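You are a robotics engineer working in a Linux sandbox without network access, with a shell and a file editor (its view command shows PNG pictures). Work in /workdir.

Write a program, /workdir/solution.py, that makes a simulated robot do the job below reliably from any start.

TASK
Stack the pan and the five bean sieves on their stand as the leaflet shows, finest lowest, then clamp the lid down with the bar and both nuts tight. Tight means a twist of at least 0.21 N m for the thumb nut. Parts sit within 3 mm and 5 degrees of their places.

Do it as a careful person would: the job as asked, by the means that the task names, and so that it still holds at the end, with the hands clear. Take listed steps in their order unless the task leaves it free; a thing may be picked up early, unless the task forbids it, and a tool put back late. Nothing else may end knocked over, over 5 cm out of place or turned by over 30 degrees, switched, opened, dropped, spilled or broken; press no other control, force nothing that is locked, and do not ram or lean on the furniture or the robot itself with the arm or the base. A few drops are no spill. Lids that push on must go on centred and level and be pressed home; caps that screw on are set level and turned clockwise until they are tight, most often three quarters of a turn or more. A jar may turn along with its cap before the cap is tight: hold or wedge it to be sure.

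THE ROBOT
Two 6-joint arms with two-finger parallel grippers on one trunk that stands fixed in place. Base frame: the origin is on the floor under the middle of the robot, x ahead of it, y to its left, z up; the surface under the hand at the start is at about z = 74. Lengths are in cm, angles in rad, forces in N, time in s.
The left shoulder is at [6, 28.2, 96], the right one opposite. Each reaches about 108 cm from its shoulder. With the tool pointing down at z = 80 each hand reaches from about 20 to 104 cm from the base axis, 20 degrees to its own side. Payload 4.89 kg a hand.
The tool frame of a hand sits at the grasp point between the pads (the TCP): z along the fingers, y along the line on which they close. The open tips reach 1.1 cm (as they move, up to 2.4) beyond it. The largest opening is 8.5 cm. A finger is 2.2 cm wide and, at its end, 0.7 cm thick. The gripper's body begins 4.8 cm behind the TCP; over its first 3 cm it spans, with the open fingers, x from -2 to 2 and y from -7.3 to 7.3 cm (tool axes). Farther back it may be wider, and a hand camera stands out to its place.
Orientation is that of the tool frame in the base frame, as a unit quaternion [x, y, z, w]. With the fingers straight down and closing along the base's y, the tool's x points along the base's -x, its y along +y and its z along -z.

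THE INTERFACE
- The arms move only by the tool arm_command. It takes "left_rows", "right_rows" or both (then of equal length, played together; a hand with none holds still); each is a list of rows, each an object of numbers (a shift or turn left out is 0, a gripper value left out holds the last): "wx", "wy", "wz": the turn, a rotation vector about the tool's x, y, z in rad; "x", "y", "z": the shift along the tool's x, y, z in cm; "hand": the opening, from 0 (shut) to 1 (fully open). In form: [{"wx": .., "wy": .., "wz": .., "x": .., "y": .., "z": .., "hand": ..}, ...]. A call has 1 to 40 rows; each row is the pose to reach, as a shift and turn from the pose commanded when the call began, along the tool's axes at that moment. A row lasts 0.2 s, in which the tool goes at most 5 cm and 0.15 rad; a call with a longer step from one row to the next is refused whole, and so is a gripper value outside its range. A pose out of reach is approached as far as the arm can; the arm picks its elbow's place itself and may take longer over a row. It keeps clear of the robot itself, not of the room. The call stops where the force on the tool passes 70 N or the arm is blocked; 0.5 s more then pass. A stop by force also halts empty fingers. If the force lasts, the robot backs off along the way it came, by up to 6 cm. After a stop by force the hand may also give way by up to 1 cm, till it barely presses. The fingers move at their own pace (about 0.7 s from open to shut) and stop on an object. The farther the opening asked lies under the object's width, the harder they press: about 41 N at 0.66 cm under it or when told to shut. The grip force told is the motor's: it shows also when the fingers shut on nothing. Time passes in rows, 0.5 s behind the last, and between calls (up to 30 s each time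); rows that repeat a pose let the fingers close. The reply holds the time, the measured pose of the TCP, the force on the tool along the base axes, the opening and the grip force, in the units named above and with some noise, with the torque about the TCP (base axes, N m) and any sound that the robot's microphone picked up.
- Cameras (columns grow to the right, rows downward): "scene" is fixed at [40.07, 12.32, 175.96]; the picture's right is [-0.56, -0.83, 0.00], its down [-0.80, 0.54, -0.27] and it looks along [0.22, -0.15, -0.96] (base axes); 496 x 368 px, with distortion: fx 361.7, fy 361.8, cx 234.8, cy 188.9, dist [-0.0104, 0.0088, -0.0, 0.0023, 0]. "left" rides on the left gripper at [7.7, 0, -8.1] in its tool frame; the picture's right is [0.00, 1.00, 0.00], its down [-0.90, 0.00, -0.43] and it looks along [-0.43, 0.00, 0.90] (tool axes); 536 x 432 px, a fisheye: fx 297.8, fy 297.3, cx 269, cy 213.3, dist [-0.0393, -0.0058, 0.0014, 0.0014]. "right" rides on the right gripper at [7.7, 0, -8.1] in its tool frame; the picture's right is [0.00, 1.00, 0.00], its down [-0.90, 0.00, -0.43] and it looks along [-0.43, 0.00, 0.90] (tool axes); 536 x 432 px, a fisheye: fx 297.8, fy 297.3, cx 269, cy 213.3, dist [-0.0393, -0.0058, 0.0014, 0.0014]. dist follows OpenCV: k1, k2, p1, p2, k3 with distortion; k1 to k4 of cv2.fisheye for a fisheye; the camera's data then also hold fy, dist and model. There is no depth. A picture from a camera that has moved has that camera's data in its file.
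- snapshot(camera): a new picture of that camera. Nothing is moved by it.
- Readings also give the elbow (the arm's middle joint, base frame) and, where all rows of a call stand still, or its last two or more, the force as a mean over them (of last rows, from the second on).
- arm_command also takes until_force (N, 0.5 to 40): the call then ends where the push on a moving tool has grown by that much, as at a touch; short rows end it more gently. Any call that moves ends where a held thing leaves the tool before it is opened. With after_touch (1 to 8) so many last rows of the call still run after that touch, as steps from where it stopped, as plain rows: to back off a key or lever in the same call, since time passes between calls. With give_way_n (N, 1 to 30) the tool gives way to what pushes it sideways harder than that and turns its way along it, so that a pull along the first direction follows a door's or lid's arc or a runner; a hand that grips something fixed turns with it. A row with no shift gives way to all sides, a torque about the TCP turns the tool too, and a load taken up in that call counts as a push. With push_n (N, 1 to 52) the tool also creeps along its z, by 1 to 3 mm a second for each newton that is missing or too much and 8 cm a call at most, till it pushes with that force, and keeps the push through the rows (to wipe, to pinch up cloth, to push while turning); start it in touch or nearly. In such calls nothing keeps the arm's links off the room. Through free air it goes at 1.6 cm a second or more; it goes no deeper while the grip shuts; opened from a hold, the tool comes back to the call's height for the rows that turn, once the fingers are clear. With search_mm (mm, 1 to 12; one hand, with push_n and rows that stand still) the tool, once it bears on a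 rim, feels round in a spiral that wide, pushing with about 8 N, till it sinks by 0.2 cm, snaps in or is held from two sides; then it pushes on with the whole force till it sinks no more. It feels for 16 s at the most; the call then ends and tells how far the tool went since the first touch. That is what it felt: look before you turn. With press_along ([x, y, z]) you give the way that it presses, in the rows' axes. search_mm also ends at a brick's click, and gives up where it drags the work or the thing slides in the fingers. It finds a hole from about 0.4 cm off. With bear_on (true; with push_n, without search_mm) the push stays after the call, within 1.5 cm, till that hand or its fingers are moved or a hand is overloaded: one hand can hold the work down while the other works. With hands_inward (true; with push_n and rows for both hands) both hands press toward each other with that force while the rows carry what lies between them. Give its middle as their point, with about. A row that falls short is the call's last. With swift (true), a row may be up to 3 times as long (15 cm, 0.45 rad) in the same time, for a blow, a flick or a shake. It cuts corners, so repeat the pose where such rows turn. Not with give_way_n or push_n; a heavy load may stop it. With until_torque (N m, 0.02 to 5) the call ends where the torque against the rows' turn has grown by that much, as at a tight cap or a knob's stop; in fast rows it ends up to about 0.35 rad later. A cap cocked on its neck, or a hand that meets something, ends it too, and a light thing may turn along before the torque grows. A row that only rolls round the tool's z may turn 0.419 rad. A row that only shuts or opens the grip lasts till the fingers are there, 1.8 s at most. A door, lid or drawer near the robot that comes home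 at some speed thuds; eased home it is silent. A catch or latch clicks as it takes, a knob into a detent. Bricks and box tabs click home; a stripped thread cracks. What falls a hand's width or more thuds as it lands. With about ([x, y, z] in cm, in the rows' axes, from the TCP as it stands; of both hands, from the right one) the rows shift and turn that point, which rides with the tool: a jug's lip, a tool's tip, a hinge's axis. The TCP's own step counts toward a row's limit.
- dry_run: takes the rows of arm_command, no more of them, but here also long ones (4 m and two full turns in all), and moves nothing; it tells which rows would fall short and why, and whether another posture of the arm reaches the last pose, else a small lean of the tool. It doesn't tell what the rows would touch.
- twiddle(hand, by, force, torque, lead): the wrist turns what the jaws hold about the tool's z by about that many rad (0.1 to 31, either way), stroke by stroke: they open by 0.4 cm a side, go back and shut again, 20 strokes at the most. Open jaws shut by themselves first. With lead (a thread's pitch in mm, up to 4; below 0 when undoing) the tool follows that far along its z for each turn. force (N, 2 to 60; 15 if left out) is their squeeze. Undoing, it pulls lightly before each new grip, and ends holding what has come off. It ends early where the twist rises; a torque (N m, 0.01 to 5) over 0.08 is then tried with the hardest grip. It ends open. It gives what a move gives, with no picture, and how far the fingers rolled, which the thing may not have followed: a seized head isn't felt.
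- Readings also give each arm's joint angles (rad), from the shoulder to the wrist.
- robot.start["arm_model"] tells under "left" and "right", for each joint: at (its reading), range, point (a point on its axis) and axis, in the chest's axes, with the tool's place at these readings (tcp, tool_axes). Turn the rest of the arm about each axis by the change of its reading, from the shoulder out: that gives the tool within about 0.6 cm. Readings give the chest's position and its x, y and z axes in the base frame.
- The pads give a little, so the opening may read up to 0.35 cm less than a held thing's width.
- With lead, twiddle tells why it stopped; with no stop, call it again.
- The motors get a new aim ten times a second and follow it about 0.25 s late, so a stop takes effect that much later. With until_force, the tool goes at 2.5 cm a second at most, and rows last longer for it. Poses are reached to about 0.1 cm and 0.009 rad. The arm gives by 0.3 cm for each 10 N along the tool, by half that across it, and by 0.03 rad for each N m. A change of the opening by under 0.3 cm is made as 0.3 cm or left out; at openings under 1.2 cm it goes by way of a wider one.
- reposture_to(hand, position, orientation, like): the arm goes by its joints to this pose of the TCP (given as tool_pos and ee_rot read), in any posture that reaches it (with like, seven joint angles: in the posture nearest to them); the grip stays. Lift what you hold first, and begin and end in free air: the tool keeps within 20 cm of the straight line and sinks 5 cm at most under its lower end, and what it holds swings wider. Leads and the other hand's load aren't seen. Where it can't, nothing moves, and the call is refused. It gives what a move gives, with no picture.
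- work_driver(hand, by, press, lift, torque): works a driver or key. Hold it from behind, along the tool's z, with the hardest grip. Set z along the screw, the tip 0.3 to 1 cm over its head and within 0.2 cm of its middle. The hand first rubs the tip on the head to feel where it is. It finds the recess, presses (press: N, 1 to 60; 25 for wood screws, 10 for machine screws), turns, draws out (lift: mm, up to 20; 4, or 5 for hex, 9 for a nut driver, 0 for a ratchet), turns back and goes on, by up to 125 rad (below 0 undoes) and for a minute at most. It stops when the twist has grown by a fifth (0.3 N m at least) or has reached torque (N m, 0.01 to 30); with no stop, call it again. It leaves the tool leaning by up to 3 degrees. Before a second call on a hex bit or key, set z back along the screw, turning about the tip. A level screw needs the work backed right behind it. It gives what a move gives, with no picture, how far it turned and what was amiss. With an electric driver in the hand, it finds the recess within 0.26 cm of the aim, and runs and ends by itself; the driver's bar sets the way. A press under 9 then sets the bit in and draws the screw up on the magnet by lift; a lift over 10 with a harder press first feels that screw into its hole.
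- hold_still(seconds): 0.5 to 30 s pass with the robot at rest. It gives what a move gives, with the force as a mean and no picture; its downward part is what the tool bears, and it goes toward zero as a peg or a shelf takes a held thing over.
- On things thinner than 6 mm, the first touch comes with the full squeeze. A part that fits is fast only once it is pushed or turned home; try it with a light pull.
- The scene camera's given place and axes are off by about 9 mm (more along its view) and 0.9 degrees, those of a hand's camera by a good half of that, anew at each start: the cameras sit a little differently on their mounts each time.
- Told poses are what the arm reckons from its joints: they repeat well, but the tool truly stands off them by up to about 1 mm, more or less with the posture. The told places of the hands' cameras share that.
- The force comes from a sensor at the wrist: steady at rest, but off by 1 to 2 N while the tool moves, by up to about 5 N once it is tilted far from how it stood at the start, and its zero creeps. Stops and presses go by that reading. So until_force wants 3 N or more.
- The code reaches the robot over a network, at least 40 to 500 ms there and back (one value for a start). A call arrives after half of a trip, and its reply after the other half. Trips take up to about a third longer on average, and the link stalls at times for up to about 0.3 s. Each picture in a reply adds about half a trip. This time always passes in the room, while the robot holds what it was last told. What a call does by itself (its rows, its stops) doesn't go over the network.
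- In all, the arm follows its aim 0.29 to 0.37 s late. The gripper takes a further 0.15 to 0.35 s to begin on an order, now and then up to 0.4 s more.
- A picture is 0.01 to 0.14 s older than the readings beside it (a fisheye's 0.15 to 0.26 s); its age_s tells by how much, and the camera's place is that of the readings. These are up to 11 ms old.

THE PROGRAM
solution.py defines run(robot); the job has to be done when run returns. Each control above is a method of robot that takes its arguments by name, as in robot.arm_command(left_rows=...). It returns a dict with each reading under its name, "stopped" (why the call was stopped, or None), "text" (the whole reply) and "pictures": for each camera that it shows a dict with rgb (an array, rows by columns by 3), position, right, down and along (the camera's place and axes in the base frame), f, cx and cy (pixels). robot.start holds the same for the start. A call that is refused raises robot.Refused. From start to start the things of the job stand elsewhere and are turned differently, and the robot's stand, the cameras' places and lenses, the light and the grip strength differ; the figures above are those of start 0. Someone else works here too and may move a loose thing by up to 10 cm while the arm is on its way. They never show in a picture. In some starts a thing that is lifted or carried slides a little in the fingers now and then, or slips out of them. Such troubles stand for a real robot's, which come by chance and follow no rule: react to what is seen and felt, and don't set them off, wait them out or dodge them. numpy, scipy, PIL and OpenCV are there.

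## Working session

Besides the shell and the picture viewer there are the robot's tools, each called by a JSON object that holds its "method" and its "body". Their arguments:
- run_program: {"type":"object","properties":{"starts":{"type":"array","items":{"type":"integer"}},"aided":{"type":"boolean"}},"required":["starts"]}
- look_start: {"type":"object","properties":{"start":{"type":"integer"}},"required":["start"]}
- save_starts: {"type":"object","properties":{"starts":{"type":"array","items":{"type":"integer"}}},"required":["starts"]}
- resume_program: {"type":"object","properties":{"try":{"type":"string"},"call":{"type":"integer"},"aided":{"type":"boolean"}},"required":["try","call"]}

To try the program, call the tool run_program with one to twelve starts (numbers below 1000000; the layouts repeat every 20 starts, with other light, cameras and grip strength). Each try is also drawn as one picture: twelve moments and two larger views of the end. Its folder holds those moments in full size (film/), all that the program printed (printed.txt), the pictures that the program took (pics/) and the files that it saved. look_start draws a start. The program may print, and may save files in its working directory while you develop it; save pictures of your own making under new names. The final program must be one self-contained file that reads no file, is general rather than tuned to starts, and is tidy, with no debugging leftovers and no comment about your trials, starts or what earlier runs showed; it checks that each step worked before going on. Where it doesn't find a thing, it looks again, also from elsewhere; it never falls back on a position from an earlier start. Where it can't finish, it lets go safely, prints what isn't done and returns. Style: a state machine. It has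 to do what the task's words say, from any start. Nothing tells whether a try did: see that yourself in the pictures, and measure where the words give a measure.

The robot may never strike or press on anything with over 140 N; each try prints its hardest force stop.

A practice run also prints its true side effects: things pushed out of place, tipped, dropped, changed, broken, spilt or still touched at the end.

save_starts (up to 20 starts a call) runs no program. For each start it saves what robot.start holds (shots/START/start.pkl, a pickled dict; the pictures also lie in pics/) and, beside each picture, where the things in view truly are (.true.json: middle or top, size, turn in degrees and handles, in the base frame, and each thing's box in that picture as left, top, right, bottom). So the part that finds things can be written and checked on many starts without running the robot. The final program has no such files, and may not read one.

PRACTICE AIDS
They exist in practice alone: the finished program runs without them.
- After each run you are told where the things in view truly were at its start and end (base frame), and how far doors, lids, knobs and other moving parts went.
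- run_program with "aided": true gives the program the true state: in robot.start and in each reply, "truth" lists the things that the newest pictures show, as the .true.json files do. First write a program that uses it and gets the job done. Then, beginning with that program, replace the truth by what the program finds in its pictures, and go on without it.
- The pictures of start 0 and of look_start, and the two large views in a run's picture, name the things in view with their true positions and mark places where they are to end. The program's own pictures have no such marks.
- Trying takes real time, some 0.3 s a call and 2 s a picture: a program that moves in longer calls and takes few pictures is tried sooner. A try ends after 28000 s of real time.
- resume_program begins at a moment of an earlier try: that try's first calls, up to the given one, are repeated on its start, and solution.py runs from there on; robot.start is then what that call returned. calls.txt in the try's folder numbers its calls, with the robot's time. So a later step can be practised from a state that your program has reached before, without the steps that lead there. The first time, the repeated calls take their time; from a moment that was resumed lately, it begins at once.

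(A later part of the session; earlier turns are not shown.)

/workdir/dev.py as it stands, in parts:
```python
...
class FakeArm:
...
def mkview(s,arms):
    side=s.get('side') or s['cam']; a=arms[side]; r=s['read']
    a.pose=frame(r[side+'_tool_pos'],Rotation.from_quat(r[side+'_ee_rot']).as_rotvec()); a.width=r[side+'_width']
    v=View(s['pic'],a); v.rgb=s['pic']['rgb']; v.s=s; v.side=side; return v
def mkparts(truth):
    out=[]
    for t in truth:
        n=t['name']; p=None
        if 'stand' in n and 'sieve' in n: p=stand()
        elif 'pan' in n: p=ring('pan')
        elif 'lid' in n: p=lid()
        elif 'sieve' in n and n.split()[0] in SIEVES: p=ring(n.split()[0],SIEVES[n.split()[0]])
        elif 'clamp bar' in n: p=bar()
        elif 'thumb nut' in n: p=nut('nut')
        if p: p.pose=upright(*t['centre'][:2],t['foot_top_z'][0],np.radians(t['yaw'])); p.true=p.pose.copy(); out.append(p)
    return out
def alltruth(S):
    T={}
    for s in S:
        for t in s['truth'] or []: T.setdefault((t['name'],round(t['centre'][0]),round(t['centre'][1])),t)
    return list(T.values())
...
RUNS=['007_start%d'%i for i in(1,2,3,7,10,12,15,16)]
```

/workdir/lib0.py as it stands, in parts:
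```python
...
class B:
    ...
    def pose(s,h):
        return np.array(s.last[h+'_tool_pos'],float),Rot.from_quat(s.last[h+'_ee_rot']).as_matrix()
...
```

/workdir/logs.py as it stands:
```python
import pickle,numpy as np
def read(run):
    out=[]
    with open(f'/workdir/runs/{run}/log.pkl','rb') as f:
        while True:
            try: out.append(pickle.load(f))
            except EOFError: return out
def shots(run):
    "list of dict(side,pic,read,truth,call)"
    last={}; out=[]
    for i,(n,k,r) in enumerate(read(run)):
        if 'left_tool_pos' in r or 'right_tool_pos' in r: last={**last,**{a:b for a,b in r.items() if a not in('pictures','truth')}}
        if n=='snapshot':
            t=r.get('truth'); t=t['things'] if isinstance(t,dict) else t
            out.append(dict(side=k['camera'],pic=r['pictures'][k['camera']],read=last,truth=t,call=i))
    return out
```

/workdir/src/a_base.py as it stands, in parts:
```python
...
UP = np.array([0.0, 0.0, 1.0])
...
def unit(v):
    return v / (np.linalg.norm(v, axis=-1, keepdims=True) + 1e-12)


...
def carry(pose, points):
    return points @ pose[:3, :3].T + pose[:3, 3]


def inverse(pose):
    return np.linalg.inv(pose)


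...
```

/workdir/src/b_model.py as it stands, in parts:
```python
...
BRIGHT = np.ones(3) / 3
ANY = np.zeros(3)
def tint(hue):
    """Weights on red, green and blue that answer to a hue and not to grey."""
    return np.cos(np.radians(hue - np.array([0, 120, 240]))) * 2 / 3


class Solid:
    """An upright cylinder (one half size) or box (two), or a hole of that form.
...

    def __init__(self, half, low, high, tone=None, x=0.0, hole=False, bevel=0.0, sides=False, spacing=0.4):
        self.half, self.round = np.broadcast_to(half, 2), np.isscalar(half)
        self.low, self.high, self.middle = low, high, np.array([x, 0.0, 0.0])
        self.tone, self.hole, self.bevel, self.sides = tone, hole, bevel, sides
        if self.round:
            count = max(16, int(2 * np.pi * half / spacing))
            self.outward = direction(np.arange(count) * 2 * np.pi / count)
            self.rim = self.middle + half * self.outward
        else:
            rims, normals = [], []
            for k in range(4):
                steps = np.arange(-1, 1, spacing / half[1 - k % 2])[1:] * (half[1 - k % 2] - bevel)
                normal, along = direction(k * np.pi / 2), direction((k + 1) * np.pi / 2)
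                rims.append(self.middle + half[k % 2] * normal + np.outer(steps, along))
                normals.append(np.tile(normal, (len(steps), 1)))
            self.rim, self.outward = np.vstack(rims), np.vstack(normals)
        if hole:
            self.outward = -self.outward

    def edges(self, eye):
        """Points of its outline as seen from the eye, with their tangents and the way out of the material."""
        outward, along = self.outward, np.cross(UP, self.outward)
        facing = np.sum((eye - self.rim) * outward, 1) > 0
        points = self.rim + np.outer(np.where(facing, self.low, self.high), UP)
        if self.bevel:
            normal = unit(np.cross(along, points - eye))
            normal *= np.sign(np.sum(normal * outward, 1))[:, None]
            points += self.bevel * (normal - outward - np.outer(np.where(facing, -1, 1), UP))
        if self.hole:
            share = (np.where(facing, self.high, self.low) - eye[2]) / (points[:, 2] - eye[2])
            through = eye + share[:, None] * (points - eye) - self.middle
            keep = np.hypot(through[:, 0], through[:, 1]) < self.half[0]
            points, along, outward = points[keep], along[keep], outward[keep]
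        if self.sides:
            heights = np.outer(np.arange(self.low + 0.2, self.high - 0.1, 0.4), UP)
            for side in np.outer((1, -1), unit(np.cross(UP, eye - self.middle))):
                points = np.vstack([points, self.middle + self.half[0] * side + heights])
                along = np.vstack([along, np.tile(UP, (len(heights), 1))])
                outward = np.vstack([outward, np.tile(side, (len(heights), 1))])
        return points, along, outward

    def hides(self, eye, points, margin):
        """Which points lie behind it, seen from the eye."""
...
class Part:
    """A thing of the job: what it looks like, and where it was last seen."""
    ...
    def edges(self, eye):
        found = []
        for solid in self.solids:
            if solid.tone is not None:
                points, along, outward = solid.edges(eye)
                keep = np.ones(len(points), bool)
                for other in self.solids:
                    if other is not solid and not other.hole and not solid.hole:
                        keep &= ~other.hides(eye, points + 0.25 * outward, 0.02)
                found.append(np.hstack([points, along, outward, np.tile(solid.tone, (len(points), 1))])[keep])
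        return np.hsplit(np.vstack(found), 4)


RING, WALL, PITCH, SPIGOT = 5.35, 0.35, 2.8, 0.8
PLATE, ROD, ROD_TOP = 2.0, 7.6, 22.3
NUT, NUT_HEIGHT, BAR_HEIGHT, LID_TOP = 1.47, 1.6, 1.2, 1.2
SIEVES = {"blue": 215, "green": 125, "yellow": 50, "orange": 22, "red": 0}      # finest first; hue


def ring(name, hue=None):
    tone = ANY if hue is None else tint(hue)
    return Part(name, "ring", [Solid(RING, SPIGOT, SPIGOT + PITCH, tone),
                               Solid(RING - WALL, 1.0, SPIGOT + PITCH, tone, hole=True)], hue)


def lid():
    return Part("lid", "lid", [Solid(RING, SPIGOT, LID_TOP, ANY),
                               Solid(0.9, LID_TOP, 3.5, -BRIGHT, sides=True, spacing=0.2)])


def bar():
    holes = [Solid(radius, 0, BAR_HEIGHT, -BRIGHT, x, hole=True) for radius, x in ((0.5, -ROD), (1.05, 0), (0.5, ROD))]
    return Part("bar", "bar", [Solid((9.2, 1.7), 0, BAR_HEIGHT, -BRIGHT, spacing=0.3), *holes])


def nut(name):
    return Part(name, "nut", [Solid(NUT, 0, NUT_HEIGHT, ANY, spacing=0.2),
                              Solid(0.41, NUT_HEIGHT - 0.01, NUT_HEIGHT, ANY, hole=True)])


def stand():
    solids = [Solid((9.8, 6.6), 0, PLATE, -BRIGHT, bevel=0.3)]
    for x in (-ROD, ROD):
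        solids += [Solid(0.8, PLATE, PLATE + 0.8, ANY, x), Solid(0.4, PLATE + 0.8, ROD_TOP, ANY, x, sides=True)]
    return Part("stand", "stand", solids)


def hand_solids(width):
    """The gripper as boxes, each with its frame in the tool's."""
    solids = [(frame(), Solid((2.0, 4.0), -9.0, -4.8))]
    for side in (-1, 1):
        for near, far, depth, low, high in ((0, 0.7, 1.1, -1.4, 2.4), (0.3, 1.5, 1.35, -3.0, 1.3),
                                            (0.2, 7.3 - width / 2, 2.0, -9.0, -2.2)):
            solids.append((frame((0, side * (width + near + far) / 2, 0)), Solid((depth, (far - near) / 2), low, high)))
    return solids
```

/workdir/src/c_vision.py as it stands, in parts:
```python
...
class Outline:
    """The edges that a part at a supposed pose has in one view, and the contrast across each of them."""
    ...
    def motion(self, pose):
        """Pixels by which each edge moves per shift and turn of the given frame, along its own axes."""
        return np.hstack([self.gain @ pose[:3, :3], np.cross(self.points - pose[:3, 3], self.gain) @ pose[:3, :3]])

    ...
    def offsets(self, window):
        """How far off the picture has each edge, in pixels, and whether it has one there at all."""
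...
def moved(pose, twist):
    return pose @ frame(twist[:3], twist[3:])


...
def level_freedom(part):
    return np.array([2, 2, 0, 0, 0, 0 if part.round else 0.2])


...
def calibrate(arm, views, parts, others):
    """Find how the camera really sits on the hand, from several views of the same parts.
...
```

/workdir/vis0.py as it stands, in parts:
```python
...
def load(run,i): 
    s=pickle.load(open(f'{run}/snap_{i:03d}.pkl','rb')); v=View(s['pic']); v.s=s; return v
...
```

View /workdir/v/a.png

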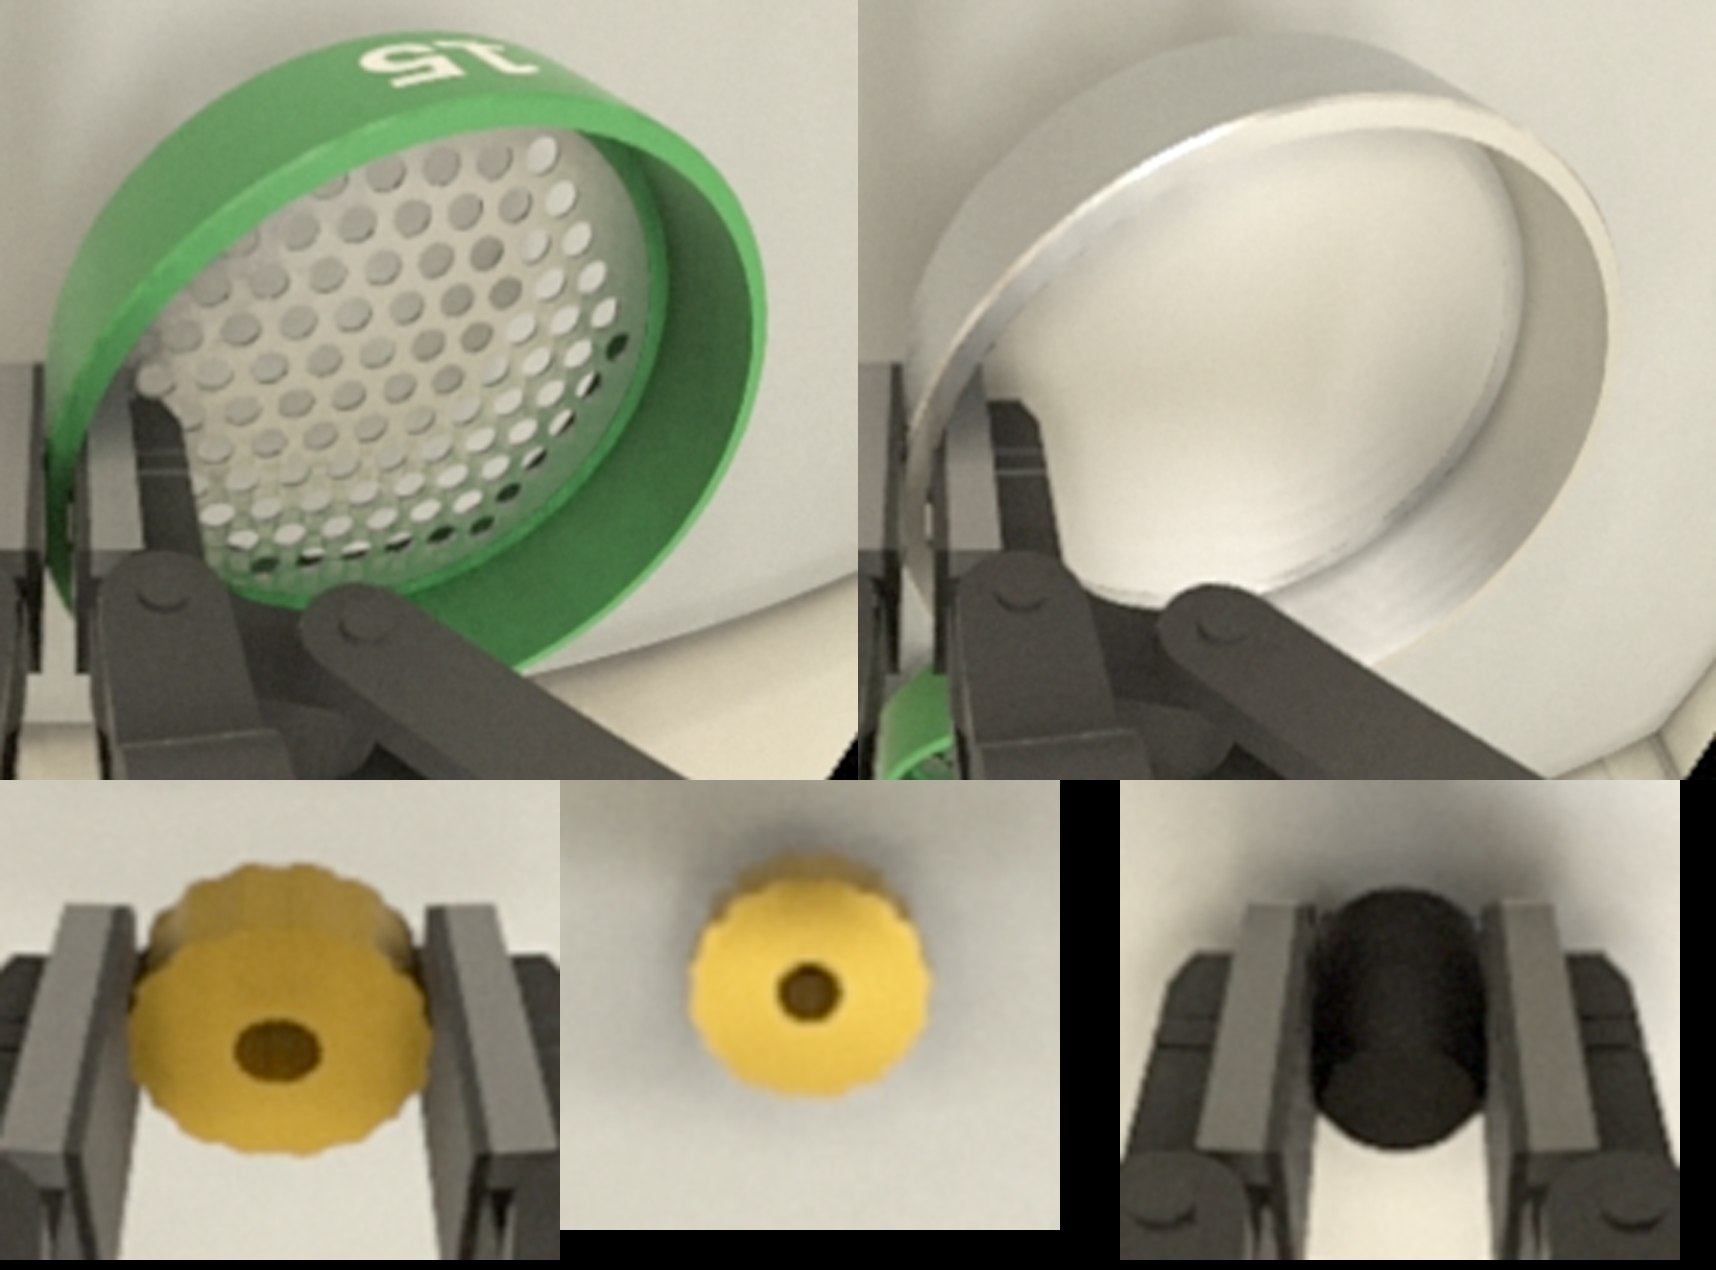

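```bash
cd /workdir && python3 - <<'E'
import re
s=open('src/b_model.py').read()
s=s.replace("hole=False, bevel=0.0, sides=False, spacing=0.4):","hole=False, bevel=0.0, ledge=0.0, sides=False, spacing=0.4):")
s=s.replace("self.tone, self.hole, self.bevel, self.sides = tone, hole, bevel, sides","self.tone, self.hole, self.bevel, self.ledge, self.sides = tone, hole, bevel, ledge, sides")
s=s.replace("points = self.rim + np.outer(np.where(facing, self.low, self.high), UP)\n","points = self.rim + np.where(facing[:, None], self.low * UP + self.ledge * outward, self.high * UP)\n")
s=s.replace("""            keep = np.hypot(through[:, 0], through[:, 1]) < self.half[0]
""","""            keep = np.hypot(through[:, 0], through[:, 1]) < self.half[0] + 0.02 - self.ledge * ~facing
""")
s=s.replace("Solid(RING - WALL, 1.0, SPIGOT + PITCH, tone, hole=True)]","Solid(RING - WALL, 0.85, SPIGOT + PITCH, tone, hole=True, ledge=0.35)]")
s=s.replace("Solid(0.9, LID_TOP, 3.5,","Solid(0.9, LID_TOP, 3.3,")
open('src/b_model.py','w').write(s)
E
cat > t2.py <<'E'
from dev import *
import collections,sys
# joint estimate of edge offsets (outward, up) per edge class
data=[]
for run in RUNS:
    S=shots(run); arms={s:FakeArm(s) for s in('left','right')}; V=[mkview(s,arms) for s in S]
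    for side,vs in(('left',V[5:9]+[V[0],V[2]]),('right',V[9:13]+[V[1],V[3]])):
        data.append((arms[side],vs,mkparts(alltruth(S))))
arms={s:FakeArm(s) for s in('left','right')}
V=[mkview(pickle.load(open('runs/004_start0/snap_%03d.pkl'%i,'rb')),arms) for i in range(13)]
data.append((arms['right'],V,mkparts(alltruth([v.s for v in V]))))
arms={s:FakeArm(s) for s in('left','right')}
V=[mkview(pickle.load(open('runs/003_start0/snap_%03d.pkl'%i,'rb')),arms) for i in range(25)]
V=[v for v in V if v.side=='right']
#data.append((arms['right'],V,mkparts(alltruth([v.s for v in V]))))
cls={}; X=np.zeros(200)
def classes(line):
    p=line.part; loc=carry(inverse(line.pose),line.points); r=np.hypot(loc[:,0],loc[:,1]); z=loc[:,2]
    out=np.zeros_like(loc); out[:,:2]=unit(loc[:,:2]); names=[]
    for i,(q,rr,zz) in enumerate(zip(loc,r,z)):
        if p.kind=='bar':
            if abs(abs(q[1])-1.7)<.01: n='bar side %.1f'%zz; out[i]=[0,np.sign(q[1]),0]
            elif abs(abs(q[0])-9.2)<.01: n='bar end %.1f'%zz; out[i]=[np.sign(q[0]),0,0]
            else: n='bar hole'; out[i]=0
        elif p.kind=='stand':
            if abs(q[1])>6.25: n='plate side %d'%(zz>1); out[i]=[0,np.sign(q[1]),0]
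            elif abs(q[0])>9.45: n='plate end %d'%(zz>1); out[i]=[np.sign(q[0]),0,0]
            else: n='rod top' if zz>22.25 else 'rod hi' if zz>12 else 'rod lo' if zz>2.85 else 'collar'; out[i]=[np.sign(q[0]),0,0]
        elif p.kind=='lid' and rr<1 and 1.25<zz<3.25: n='knob side'
        else: n='%s r%.2f z%.1f'%('sieve' if p.hue is not None else p.name,rr,zz)
        names.append(n)
    return np.array([cls.setdefault(n,len(cls)) for n in names]),out@line.pose[:3,:3].T
for arm,vs,parts in data:
    others=lambda p:[q for q in parts if q is not p]
    use=[p for p in parts if p.name not in('pan','lid','nut')]
    for p,q in zip(use,calibrate(arm,vs,use,others)): p.pose=q
    for p in parts:
        if p not in use: p.pose=fit(vs,p,p.pose,others(p))
for it in range(5):
    A=np.eye(200)*(1/0.3**2); b=-X/0.3**2; keep=[]; st=collections.defaultdict(list)
    for arm,vs,parts in data:
        others=lambda p:[q for q in parts if q is not p]
        n=6+6*len(parts)+3; sp=np.r_[.5,.5,.7,.012,.012,.012,np.concatenate([level_freedom(p) for p in parts])+1e-5,.4,.4,.4]
        H=np.zeros((n+200,n+200)); g=np.zeros(n+200); H[:n,:n]=np.diag(1/sp**2)
        for i,p in enumerate(parts):
            for v in vs:
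                l=Outline(v,p,p.pose,others(p))
                if l.share<.4 or not l.count: continue
                c,out=classes(l); J=np.zeros((l.count,n+200)); r=np.arange(l.count)
                J[:,:6]=-l.motion(v.camera); J[:,6+6*i:12+6*i]=l.motion(p.pose)
                if p.hue is not None: J[:,n-1]=1
                elif p.kind in('bar','stand'): J[:,n-2]=1
                J[r,n+2*c]=(l.gain*out).sum(1); J[r,n+2*c+1]=l.gain[:,2]
                o,f=l.offsets(3); o=o-J[:,n:]@X; w=f/(1+(o/.6)**2)*0.3
                H+=J.T@(J*w[:,None]); g+=J.T@(o*w)
                for k in set(c): st[k]+=list(o[(c==k)&f])
        Hi=np.linalg.inv(H[:n,:n]); A+=H[n:,n:]-H[n:,:n]@Hi@H[:n,n:]; b+=g[n:]-H[n:,:n]@Hi@g[:n]; keep.append((Hi,H[:n,n:],g[:n]))
    d=np.linalg.solve(A,b); X+=d; bias=[]
    for (arm,vs,parts),(Hi,B,g) in zip(data,keep):
        s=Hi@(g-B@d); arm.mount=arm.mount+s[:6]; bias.append(s[-2:])
        for i,p in enumerate(parts): p.pose=moved(p.pose,s[6+6*i:12+6*i])
sd=np.sqrt(np.diag(np.linalg.inv(A)))
for n,k in sorted(cls.items()): print('%-22s dr %.3f dz %.3f  (sd %.3f %.3f) n %d res med %.2f mad %.2f'%(n,X[2*k],X[2*k+1],sd[2*k],sd[2*k+1],len(st[k]),np.median(st[k]),np.median(abs(st[k]-np.median(st[k])))))
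print('bias',np.array(bias).T)
for arm,vs,parts in data: print(arm.side,arm.mount[:3],arm.mount[3:]*1000,' '.join('%s(%.2f,%.2f)'%(p.name[:3],*(p.pose-p.true)[:2,3]) for p in parts))
E
python3 t2.py
```

```text
Traceback (most recent call last):
  File "/workdir/t2.py", line 13, in <module>
    V=[mkview(pickle.load(open('runs/003_start0/snap_%03d.pkl'%i,'rb')),arms) for i in range(25)]
       ~~~~~~^^^^^^^^^^^^^^^^^^^^^^^^^^^^^^^^^^^^^^^^^^^^^^^^^^^^^^^^^^^^^^^^
  File "/workdir/dev.py", line 9, in mkview
    side=s.get('side') or s['cam']; a=arms[side]; r=s['read']
                                      ~~~~^^^^^^
KeyError: 'scene'
```

```bash
cd /workdir && sed -i '/003_start0/d;/^V=\[v for v in V if v.side/d' t2.py && time python3 t2.py
```

```text
bar end -0.0           dr -0.018 dz 0.072  (sd 0.052 0.118) n 92 res med -0.27 mad 0.13
bar end 0.0            dr -0.017 dz 0.074  (sd 0.025 0.083) n 401 res med -0.23 mad 0.09
bar end 1.2            dr -0.001 dz -0.023  (sd 0.016 0.052) n 1246 res med -0.22 mad 0.12
bar hole               dr 0.000 dz 0.039  (sd 0.300 0.036) n 2745 res med -0.05 mad 0.16
bar side -0.0          dr -0.012 dz 0.080  (sd 0.022 0.114) n 443 res med -0.27 mad 0.13
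bar side 0.0           dr -0.010 dz 0.074  (sd 0.008 0.045) n 4066 res med -0.22 mad 0.12
bar side 1.2           dr -0.001 dz -0.043  (sd 0.008 0.041) n 5450 res med -0.22 mad 0.11
collar                 dr -0.004 dz 0.123  (sd 0.014 0.052) n 1107 res med -0.16 mad 0.25
knob side              dr -0.074 dz 0.000  (sd 0.011 0.300) n 830 res med -0.02 mad 0.14
lid r0.90 z3.3         dr -0.116 dz -0.015  (sd 0.020 0.050) n 1175 res med -0.02 mad 0.16
lid r5.35 z0.8         dr -0.030 dz 0.279  (sd 0.013 0.042) n 3066 res med -0.00 mad 0.13
lid r5.35 z1.2         dr -0.011 dz 0.067  (sd 0.012 0.039) n 3402 res med -0.01 mad 0.14
nut r0.41 z1.6         dr -0.066 dz 0.043  (sd 0.007 0.036) n 2287 res med 0.01 mad 0.14
nut r1.47 z-0.0        dr -0.081 dz 0.298  (sd 0.030 0.095) n 403 res med -0.11 mad 0.37
nut r1.47 z0.0         dr -0.073 dz 0.375  (sd 0.012 0.048) n 2694 res med -0.03 mad 0.31
nut r1.47 z1.6         dr -0.002 dz -0.049  (sd 0.009 0.040) n 3416 res med -0.00 mad 0.16
pan r4.65 z0.8         dr 0.168 dz -0.056  (sd 0.023 0.046) n 2038 res med -0.60 mad 1.06
pan r4.65 z0.9         dr 0.129 dz -0.055  (sd 0.055 0.102) n 463 res med -0.51 mad 1.27
pan r5.00 z3.6         dr 0.006 dz -0.099  (sd 0.029 0.051) n 1651 res med -0.17 mad 0.59
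pan r5.35 z0.8         dr -0.044 dz -0.029  (sd 0.016 0.040) n 2470 res med -0.09 mad 0.64
pan r5.35 z3.6         dr -0.140 dz 0.108  (sd 0.016 0.038) n 2640 res med -0.10 mad 0.55
plate end 0            dr 0.012 dz 0.379  (sd 0.011 0.050) n 1681 res med -0.23 mad 0.14
plate end 1            dr 0.017 dz 0.007  (sd 0.010 0.038) n 3733 res med -0.22 mad 0.12
plate side 0           dr -0.002 dz 0.397  (sd 0.010 0.054) n 3299 res med -0.24 mad 0.18
plate side 1           dr 0.022 dz -0.025  (sd 0.009 0.037) n 5511 res med -0.22 mad 0.11
rod hi                 dr -0.001 dz -0.000  (sd 0.005 0.300) n 7243 res med -0.31 mad 0.36
rod lo                 dr -0.010 dz 0.000  (sd 0.006 0.300) n 8045 res med -0.50 mad 0.32
rod top                dr 0.012 dz -0.051  (sd 0.011 0.032) n 944 res med -0.44 mad 0.46
sieve r4.65 z0.8       dr 0.062 dz 0.124  (sd 0.010 0.033) n 8992 res med 0.23 mad 0.23
sieve r4.65 z0.9       dr 0.062 dz 0.123  (sd 0.013 0.037) n 3950 res med 0.18 mad 0.22
sieve r5.00 z3.6       dr 0.011 dz 0.158  (sd 0.011 0.034) n 7669 res med 0.20 mad 0.18
sieve r5.35 z0.8       dr -0.160 dz -0.132  (sd 0.010 0.033) n 11416 res med 0.19 mad 0.30
sieve r5.35 z3.6       dr -0.020 dz 0.009  (sd 0.008 0.029) n 13989 res med 0.18 mad 0.14
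bias [[-0.194 -0.151 -0.233 -0.249 -0.182 -0.217 -0.173 -0.205 -0.188 -0.174 -0.228 -0.281 -0.154 -0.195 -0.22  -0.201 -0.156]
 [ 0.166  0.164  0.168  0.123  0.186  0.159  0.187  0.166  0.157  0.174  0.131  0.099  0.161  0.128  0.17   0.17   0.031]]
left [0.231 0.247 0.499] [-6.584 -5.631  4.923] sta(-0.14,-0.02) pan(-0.16,0.40) blu(-0.11,0.06) gre(-0.20,-0.01) yel(-0.11,-0.04) ora(-0.09,-0.04) red(-0.12,0.07) lid(-0.17,0.01) bar(-0.14,0.05) nut(-0.11,0.01) nut(-0.16,-0.03)
right [-0.012 -0.528 -0.056] [0.965 2.867 8.51 ] sta(0.07,-0.06) pan(0.14,0.01) blu(0.01,0.10) gre(0.02,-0.03) yel(0.04,-0.08) ora(0.10,-0.05) red(0.08,0.01) lid(0.04,0.01) bar(0.08,-0.00) nut(0.11,-0.06) nut(0.08,-0.03)
left [ 0.578 -0.143  0.413] [-10.922   0.561   6.287] sta(-0.03,-0.14) pan(-0.27,-0.05) blu(-0.01,-0.14) gre(-0.00,-0.16) yel(-0.07,-0.14) ora(0.01,-0.20) red(-0.08,-0.18) lid(-0.01,-0.20) bar(-0.07,-0.20) nut(-0.02,-0.20) nut(0.00,-0.22)
right [ 0.398 -0.19  -0.07 ] [-8.381  3.758  8.711] sta(-0.07,0.18) pan(-0.46,0.23) blu(0.01,0.31) gre(-0.03,0.25) yel(-0.12,0.24) ora(-0.05,0.17) red(-0.11,0.15) lid(-0.08,0.16) bar(-0.07,0.14) nut(-0.06,0.17) nut(0.03,0.17)
left [-0.29   0.374 -0.261] [-8.375  3.917 -2.961] sta(-0.17,0.05) pan(-0.16,0.10) blu(-0.12,0.06) gre(-0.15,0.06) yel(-0.19,0.05) ora(-0.17,0.04) red(-0.17,0.06) lid(-0.13,0.04) bar(-0.13,0.01) nut(-0.09,0.04) nut(-0.06,-0.04)
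right [ 0.354  0.23  -0.135] [-0.604 11.213 -9.085] sta(0.01,-0.09) pan(-0.33,-0.01) blu(0.11,-0.05) gre(0.03,-0.11) yel(0.02,-0.14) ora(0.02,-0.10) red(0.04,-0.08) lid(0.03,-0.11) bar(0.08,-0.12) nut(0.07,-0.07) nut(0.08,-0.16)
left [ 0.392  0.294 -1.137] [-11.805   3.787  -3.315] sta(0.11,0.03) pan(-0.04,0.27) blu(0.14,0.05) gre(0.12,0.02) yel(0.06,0.06) ora(0.15,-0.01) red(0.09,0.04) lid(0.16,-0.03) bar(0.10,0.01) nut(0.07,0.07) nut(0.03,-0.09)
right [ 0.234 -0.037  0.403] [ 0.531 -1.526 -0.387] sta(-0.05,0.02) pan(-0.45,0.10) blu(0.03,0.08) gre(-0.04,0.11) yel(-0.03,0.10) ora(0.04,-0.02) red(0.00,0.01) lid(0.00,-0.03) bar(-0.03,0.02) nut(-0.04,0.07) nut(-0.09,-0.05)
left [ 0.172  0.037 -0.287] [-1.834 -0.264 -2.225] sta(0.11,-0.03) pan(-0.16,0.09) blu(0.07,-0.06) gre(0.10,-0.05) yel(0.04,-0.01) ora(0.10,-0.04) red(0.12,-0.03) lid(0.14,-0.07) bar(0.11,-0.02) nut(0.12,-0.04) nut(0.08,-0.02)
right [-0.821 -0.35   0.931] [-12.441   7.961   9.653] sta(-0.03,-0.04) pan(-0.44,0.10) blu(-0.04,-0.06) gre(-0.08,-0.06) yel(-0.05,-0.06) ora(-0.02,-0.10) red(0.03,-0.00) lid(-0.02,-0.11) bar(-0.05,-0.02) nut(0.02,0.00) nut(-0.02,0.01)
left [-0.429 -0.683 -0.315] [2.951 5.865 4.78 ] sta(0.05,0.05) pan(-0.18,0.29) blu(-0.00,0.04) gre(0.09,0.10) yel(-0.03,0.06) ora(-0.02,0.04) red(0.07,-0.01) lid(0.05,-0.01) bar(0.02,0.10) nut(0.09,0.01) nut(0.11,0.03)
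right [-0.177 -0.273 -0.   ] [-8.981 11.234 -0.553] sta(-0.07,-0.15) pan(-0.44,-0.19) blu(-0.11,-0.01) gre(-0.01,-0.09) yel(-0.20,-0.11) ora(-0.15,-0.16) red(-0.05,-0.16) lid(-0.10,-0.20) bar(-0.10,-0.08) nut(-0.05,-0.16) nut(-0.03,-0.17)
left [ 0.652 -0.238 -0.601] [-3.785 12.938  2.776] sta(-0.13,0.04) pan(-0.19,0.30) blu(-0.10,0.03) gre(-0.11,0.02) yel(-0.18,0.00) ora(-0.16,0.04) red(-0.15,0.02) lid(-0.12,0.04) bar(-0.07,0.01) nut(-0.10,-0.03) nut(-0.13,-0.04)
right [ 0.173  0.    -0.567] [6.667 3.827 8.833] sta(0.16,-0.10) pan(0.23,-0.09) blu(0.21,-0.12) gre(0.20,-0.13) yel(0.12,-0.13) ora(0.16,-0.09) red(0.13,-0.13) lid(0.18,-0.09) bar(0.21,-0.15) nut(0.21,-0.17) nut(0.17,-0.20)
left [ 0.16   0.127 -0.134] [ 3.235 -4.648  4.459] sta(0.18,0.09) pan(-0.07,0.25) blu(0.08,0.03) gre(0.18,0.01) yel(0.06,0.12) ora(0.14,0.10) red(0.12,0.01) lid(0.17,0.05) bar(0.15,-0.00) nut(0.08,0.03) nut(0.13,0.13)
right [-0.205  0.568  0.18 ] [-6.476 -0.751 -0.3  ] sta(-0.05,0.00) pan(-0.40,0.06) blu(-0.13,0.00) gre(-0.01,-0.05) yel(-0.13,0.10) ora(-0.09,0.03) red(-0.10,-0.07) lid(-0.07,-0.03) bar(-0.04,-0.09) nut(-0.11,-0.04) nut(-0.05,-0.02)
right [ 0.064 -0.138  0.684] [14.926 -6.608 -3.205] sta(0.00,0.00) pan(-0.02,-0.08) blu(0.00,0.00) gre(0.01,-0.08) yel(0.00,0.00) ora(-0.54,-0.33) red(0.00,0.00) lid(-0.59,-0.58) bar(-0.08,-0.23) nut(0.00,0.00) nut(-0.31,-0.49)
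real	0m56.574s
user	1m23.599s
sys	0m0.818s
```

```bash
cd /workdir && python3 - <<'E'
s=open('src/b_model.py').read()
a=s.index("RING, WALL, PITCH"); b=s.index("def hand_solids")
s=s[:a]+'''RING, WALL, PITCH, SPIGOT = 5.35, 0.35, 2.8, 0.8
PLATE, ROD, ROD_TOP = 2.0, 7.6, 22.3
NUT, NUT_HEIGHT, BAR_HEIGHT, LID_TOP = 1.47, 1.6, 1.2, 1.25
SIEVES = {"blue": 215, "green": 125, "yellow": 50, "orange": 22, "red": 0}      # finest first; hue
BRASS = 42


def circle(radius, height, tone=ANY, hole=False, spacing=0.4):
    return Solid(radius, height - 0.001, height, tone, hole=hole, spacing=spacing)


def sieve(name, hue):
    top = SPIGOT + PITCH
    return Part(name, "ring", [Solid(RING, SPIGOT, top, tint(hue), foot=(0.45, SPIGOT)),
                               Solid(RING - WALL, 0.95, top + 0.1, tint(hue), hole=True, ledge=0.3)], hue)


def pan():
    top = SPIGOT + PITCH
    return Part("pan", "ring", [Solid(RING, SPIGOT, top), circle(RING - 0.03, top), circle(RING - WALL, top, hole=True),
                                Solid(RING - WALL, SPIGOT, top, ANY, hole=True)])


def lid():
    return Part("lid", "lid", [Solid(RING, SPIGOT, LID_TOP), circle(RING, LID_TOP),
                               Solid(0.84, LID_TOP, 3.3, -BRIGHT, sides=True, spacing=0.2)])


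def bar():
    holes = [Solid(radius, 0.05, BAR_HEIGHT, -BRIGHT, x, hole=True) for radius, x in ((0.5, -ROD), (1.05, 0), (0.5, ROD))]
    return Part("bar", "bar", [Solid((9.2, 1.7), 0, BAR_HEIGHT, -BRIGHT, bevel=0.05, spacing=0.3), *holes])


def nut(name):
    return Part(name, "nut", [Solid(NUT, 0, NUT_HEIGHT, tint(BRASS), spacing=0.3), circle(NUT, NUT_HEIGHT, spacing=0.3),
                              circle(0.38, NUT_HEIGHT, BRIGHT, hole=True)])


def stand():
    solids = [Solid((9.8, 6.6), 0.35, PLATE, -BRIGHT, bevel=0.25)]
    for x in (-ROD, ROD):
        solids += [Solid(0.8, PLATE, PLATE + 0.8, ANY, x), Solid(0.4, PLATE + 0.8, ROD_TOP, ANY, x, sides=True)]
    return Part("stand", "stand", solids)


'''+s[b:]
s=s.replace("hole=False, bevel=0.0, ledge=0.0, sides=False, spacing=0.4):","hole=False, bevel=0.0, ledge=0.0, foot=None,\n                 sides=False, spacing=0.4):")
s=s.replace("self.tone, self.hole, self.bevel, self.ledge, self.sides = tone, hole, bevel, ledge, sides","self.tone, self.hole, self.bevel, self.ledge, self.foot, self.sides = tone, hole, bevel, ledge, foot, sides")
s=s.replace("""        if self.bevel:
""","""        if self.foot:
            inset, drop = self.foot
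            showing = np.sum((eye - points) * outward, 1) * drop > (eye[2] - self.low) * inset
            points -= showing[:, None] * (inset * outward + drop * UP)
        if self.bevel:
""")
s=s.replace("""                for other in self.solids:
                    if other is not solid and not other.hole and not solid.hole:
                        keep &= ~other.hides(eye, points + 0.25 * outward, 0.02)
""","""                for other in self.solids:
                    if other is not solid and other.high > solid.high and not other.hole:
                        keep &= ~other.hides(eye, points + 0.25 * outward, 0.02)
""")
open('src/b_model.py','w').write(s)
s=open('dev.py').read()
s=s.replace("p=ring('pan')","p=pan()").replace("p=ring(n.split","p=sieve(n.split")
s+='''
def old(run,idx,arms): return [mkview(pickle.load(open('/workdir/runs/%s/snap_%03d.pkl'%(run,i),'rb')),arms) for i in idx]
'''
open('dev.py','w').write(s)
s=open('t2.py').read()
s=s.replace("'%s r%.2f z%.1f'%('sieve' if p.hue is not None else p.name,rr,zz)","'%s r%.2f z%.3f'%('sieve' if p.hue is not None else p.name,rr,abs(zz))").replace("%zz;","%abs(zz);")
s=s.replace("abs(abs(q[1])-1.7)<.01","abs(abs(q[1])-1.7)<.06").replace("abs(abs(q[0])-9.2)<.01","abs(abs(q[0])-9.2)<.06").replace("side %.1f'%abs(zz)","side %d'%(zz>.5)").replace("end %.1f'%abs(zz)","end %d'%(zz>.5)").replace("1.25<zz<3.25","1.3<zz<3.25")
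s=s.replace("for arm,vs,parts in data: print(arm.side","for arm,vs,parts in data[:6]+data[-1:]: print(arm.side")
s=s.replace("data.append((arms['right'],V,mkparts(alltruth([v.s for v in V]))))\narms=","arms['right'].mount=np.array([.06,-.14,.68,.015,-.0066,-.003]);data.append((arms['right'],V,mkparts(alltruth([v.s for v in V]))))\narms=")
open('t2.py','w').write(s)
E
python3 t2.py
```

```text
bar end 0              dr -0.013 dz 0.096  (sd 0.023 0.078) n 493 res med -0.22 mad 0.10
bar end 1              dr 0.002 dz 0.044  (sd 0.016 0.052) n 1246 res med -0.20 mad 0.11
bar hole               dr 0.000 dz 0.049  (sd 0.300 0.035) n 2788 res med -0.01 mad 0.15
bar side 0             dr -0.011 dz 0.071  (sd 0.008 0.044) n 4508 res med -0.22 mad 0.12
bar side 1             dr 0.000 dz 0.024  (sd 0.008 0.041) n 5458 res med -0.21 mad 0.11
collar                 dr -0.002 dz 0.106  (sd 0.008 0.036) n 3993 res med -0.29 mad 0.43
knob side              dr -0.013 dz 0.000  (sd 0.011 0.300) n 827 res med -0.02 mad 0.13
lid r0.84 z1.250       dr -0.038 dz 0.042  (sd 0.021 0.050) n 1080 res med -0.01 mad 0.15
lid r0.84 z3.300       dr -0.054 dz 0.019  (sd 0.021 0.050) n 1085 res med -0.01 mad 0.16
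lid r5.35 z1.249       dr -0.011 dz -0.083  (sd 0.012 0.040) n 3024 res med -0.01 mad 0.12
lid r5.35 z1.250       dr -0.007 dz 0.046  (sd 0.012 0.038) n 3360 res med -0.01 mad 0.13
nut r0.38 z1.599       dr -0.038 dz 0.100  (sd 0.015 0.051) n 1154 res med -0.00 mad 0.12
nut r0.38 z1.600       dr -0.036 dz 0.087  (sd 0.015 0.052) n 1133 res med 0.01 mad 0.13
nut r1.47 z0.000       dr -0.140 dz 0.622  (sd 0.015 0.050) n 1914 res med -0.04 mad 0.34
nut r1.47 z1.599       dr 0.021 dz 0.071  (sd 0.012 0.046) n 2000 res med -0.01 mad 0.22
nut r1.47 z1.600       dr -0.009 dz -0.010  (sd 0.008 0.037) n 4373 res med -0.00 mad 0.17
pan r5.00 z0.800       dr 0.123 dz 0.099  (sd 0.021 0.045) n 2305 res med -0.06 mad 0.51
pan r5.00 z3.599       dr -0.038 dz 0.133  (sd 0.014 0.037) n 2433 res med -0.05 mad 0.25
pan r5.00 z3.600       dr 0.099 dz -0.136  (sd 0.017 0.037) n 4086 res med -0.59 mad 0.60
pan r5.32 z3.599       dr -0.044 dz -0.046  (sd 0.014 0.036) n 2408 res med -0.06 mad 0.34
pan r5.32 z3.600       dr -0.058 dz -0.111  (sd 0.018 0.039) n 2562 res med -0.39 mad 0.78
plate end 0            dr 0.012 dz 0.109  (sd 0.010 0.048) n 1717 res med -0.22 mad 0.14
plate end 1            dr 0.015 dz 0.008  (sd 0.010 0.038) n 3702 res med -0.21 mad 0.12
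plate side 0           dr -0.001 dz 0.135  (sd 0.009 0.052) n 3299 res med -0.23 mad 0.18
plate side 1           dr 0.020 dz -0.026  (sd 0.009 0.037) n 5512 res med -0.22 mad 0.12
rod hi                 dr -0.002 dz -0.000  (sd 0.005 0.300) n 7232 res med -0.31 mad 0.36
rod lo                 dr -0.010 dz 0.000  (sd 0.006 0.300) n 8054 res med -0.50 mad 0.32
rod top                dr 0.011 dz -0.015  (sd 0.011 0.032) n 944 res med -0.43 mad 0.47
sieve r4.70 z0.950     dr 0.021 dz 0.055  (sd 0.009 0.031) n 12761 res med 0.24 mad 0.22
sieve r4.90 z0.000     dr 0.138 dz 0.540  (sd 0.046 0.069) n 3089 res med 0.20 mad 0.20
sieve r5.00 z3.700     dr 0.007 dz 0.081  (sd 0.010 0.033) n 7927 res med 0.22 mad 0.18
sieve r5.35 z0.800     dr -0.185 dz -0.192  (sd 0.011 0.037) n 8305 res med 0.20 mad 0.33
sieve r5.35 z3.600     dr -0.022 dz 0.040  (sd 0.008 0.029) n 13945 res med 0.20 mad 0.14
bias [[-0.189 -0.138 -0.225 -0.228 -0.173 -0.212 -0.175 -0.207 -0.183 -0.167 -0.219 -0.293 -0.146 -0.187 -0.214 -0.197 -0.112]
 [ 0.178  0.188  0.188  0.142  0.206  0.179  0.196  0.183  0.173  0.194  0.147  0.112  0.175  0.144  0.19   0.185  0.076]]
left [0.229 0.267 0.468] [-6.493 -5.566  4.892] sta(-0.14,-0.02) pan(-0.17,0.16) blu(-0.11,0.06) gre(-0.20,-0.01) yel(-0.11,-0.04) ora(-0.09,-0.04) red(-0.12,0.07) lid(-0.17,0.01) bar(-0.14,0.05) nut(-0.11,0.01) nut(-0.16,-0.03)
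right [-0.004 -0.503 -0.106] [0.99  2.714 8.511] sta(0.07,-0.05) pan(0.09,0.03) blu(0.02,0.10) gre(0.03,-0.03) yel(0.05,-0.06) ora(0.11,-0.04) red(0.08,0.02) lid(0.04,0.02) bar(0.08,0.00) nut(0.11,-0.05) nut(0.06,-0.03)
left [ 0.579 -0.123  0.381] [-10.784   0.597   6.13 ] sta(-0.03,-0.14) pan(-0.05,-0.18) blu(-0.02,-0.14) gre(0.01,-0.16) yel(-0.07,-0.14) ora(0.00,-0.19) red(-0.08,-0.18) lid(-0.01,-0.20) bar(-0.06,-0.20) nut(-0.02,-0.18) nut(0.01,-0.22)
right [ 0.413 -0.148 -0.129] [-7.921  3.422  8.607] sta(-0.06,0.19) pan(-0.15,0.14) blu(0.01,0.32) gre(-0.03,0.24) yel(-0.11,0.26) ora(-0.04,0.18) red(-0.12,0.16) lid(-0.07,0.17) bar(-0.08,0.14) nut(-0.08,0.18) nut(0.02,0.16)
left [-0.297  0.397 -0.295] [-8.222  4.097 -3.006] sta(-0.17,0.05) pan(-0.11,0.04) blu(-0.12,0.06) gre(-0.14,0.07) yel(-0.18,0.06) ora(-0.17,0.05) red(-0.17,0.06) lid(-0.14,0.05) bar(-0.13,0.01) nut(-0.10,0.06) nut(-0.08,-0.02)
right [ 0.358  0.252 -0.174] [-0.412 11.081 -8.97 ] sta(0.01,-0.09) pan(-0.03,-0.11) blu(0.11,-0.06) gre(0.02,-0.11) yel(0.02,-0.14) ora(0.03,-0.10) red(0.04,-0.08) lid(0.03,-0.11) bar(0.08,-0.12) nut(0.07,-0.08) nut(0.08,-0.16)
right [ 0.02  -0.115  0.641] [15.448 -4.36  -5.193] sta(0.00,0.00) pan(-0.06,0.04) blu(0.00,0.00) gre(0.01,-0.08) yel(0.00,0.00) ora(-0.67,-0.28) red(0.00,0.00) lid(-0.18,0.09) bar(-0.17,-0.26) nut(0.00,0.00) nut(-0.79,0.07)
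```

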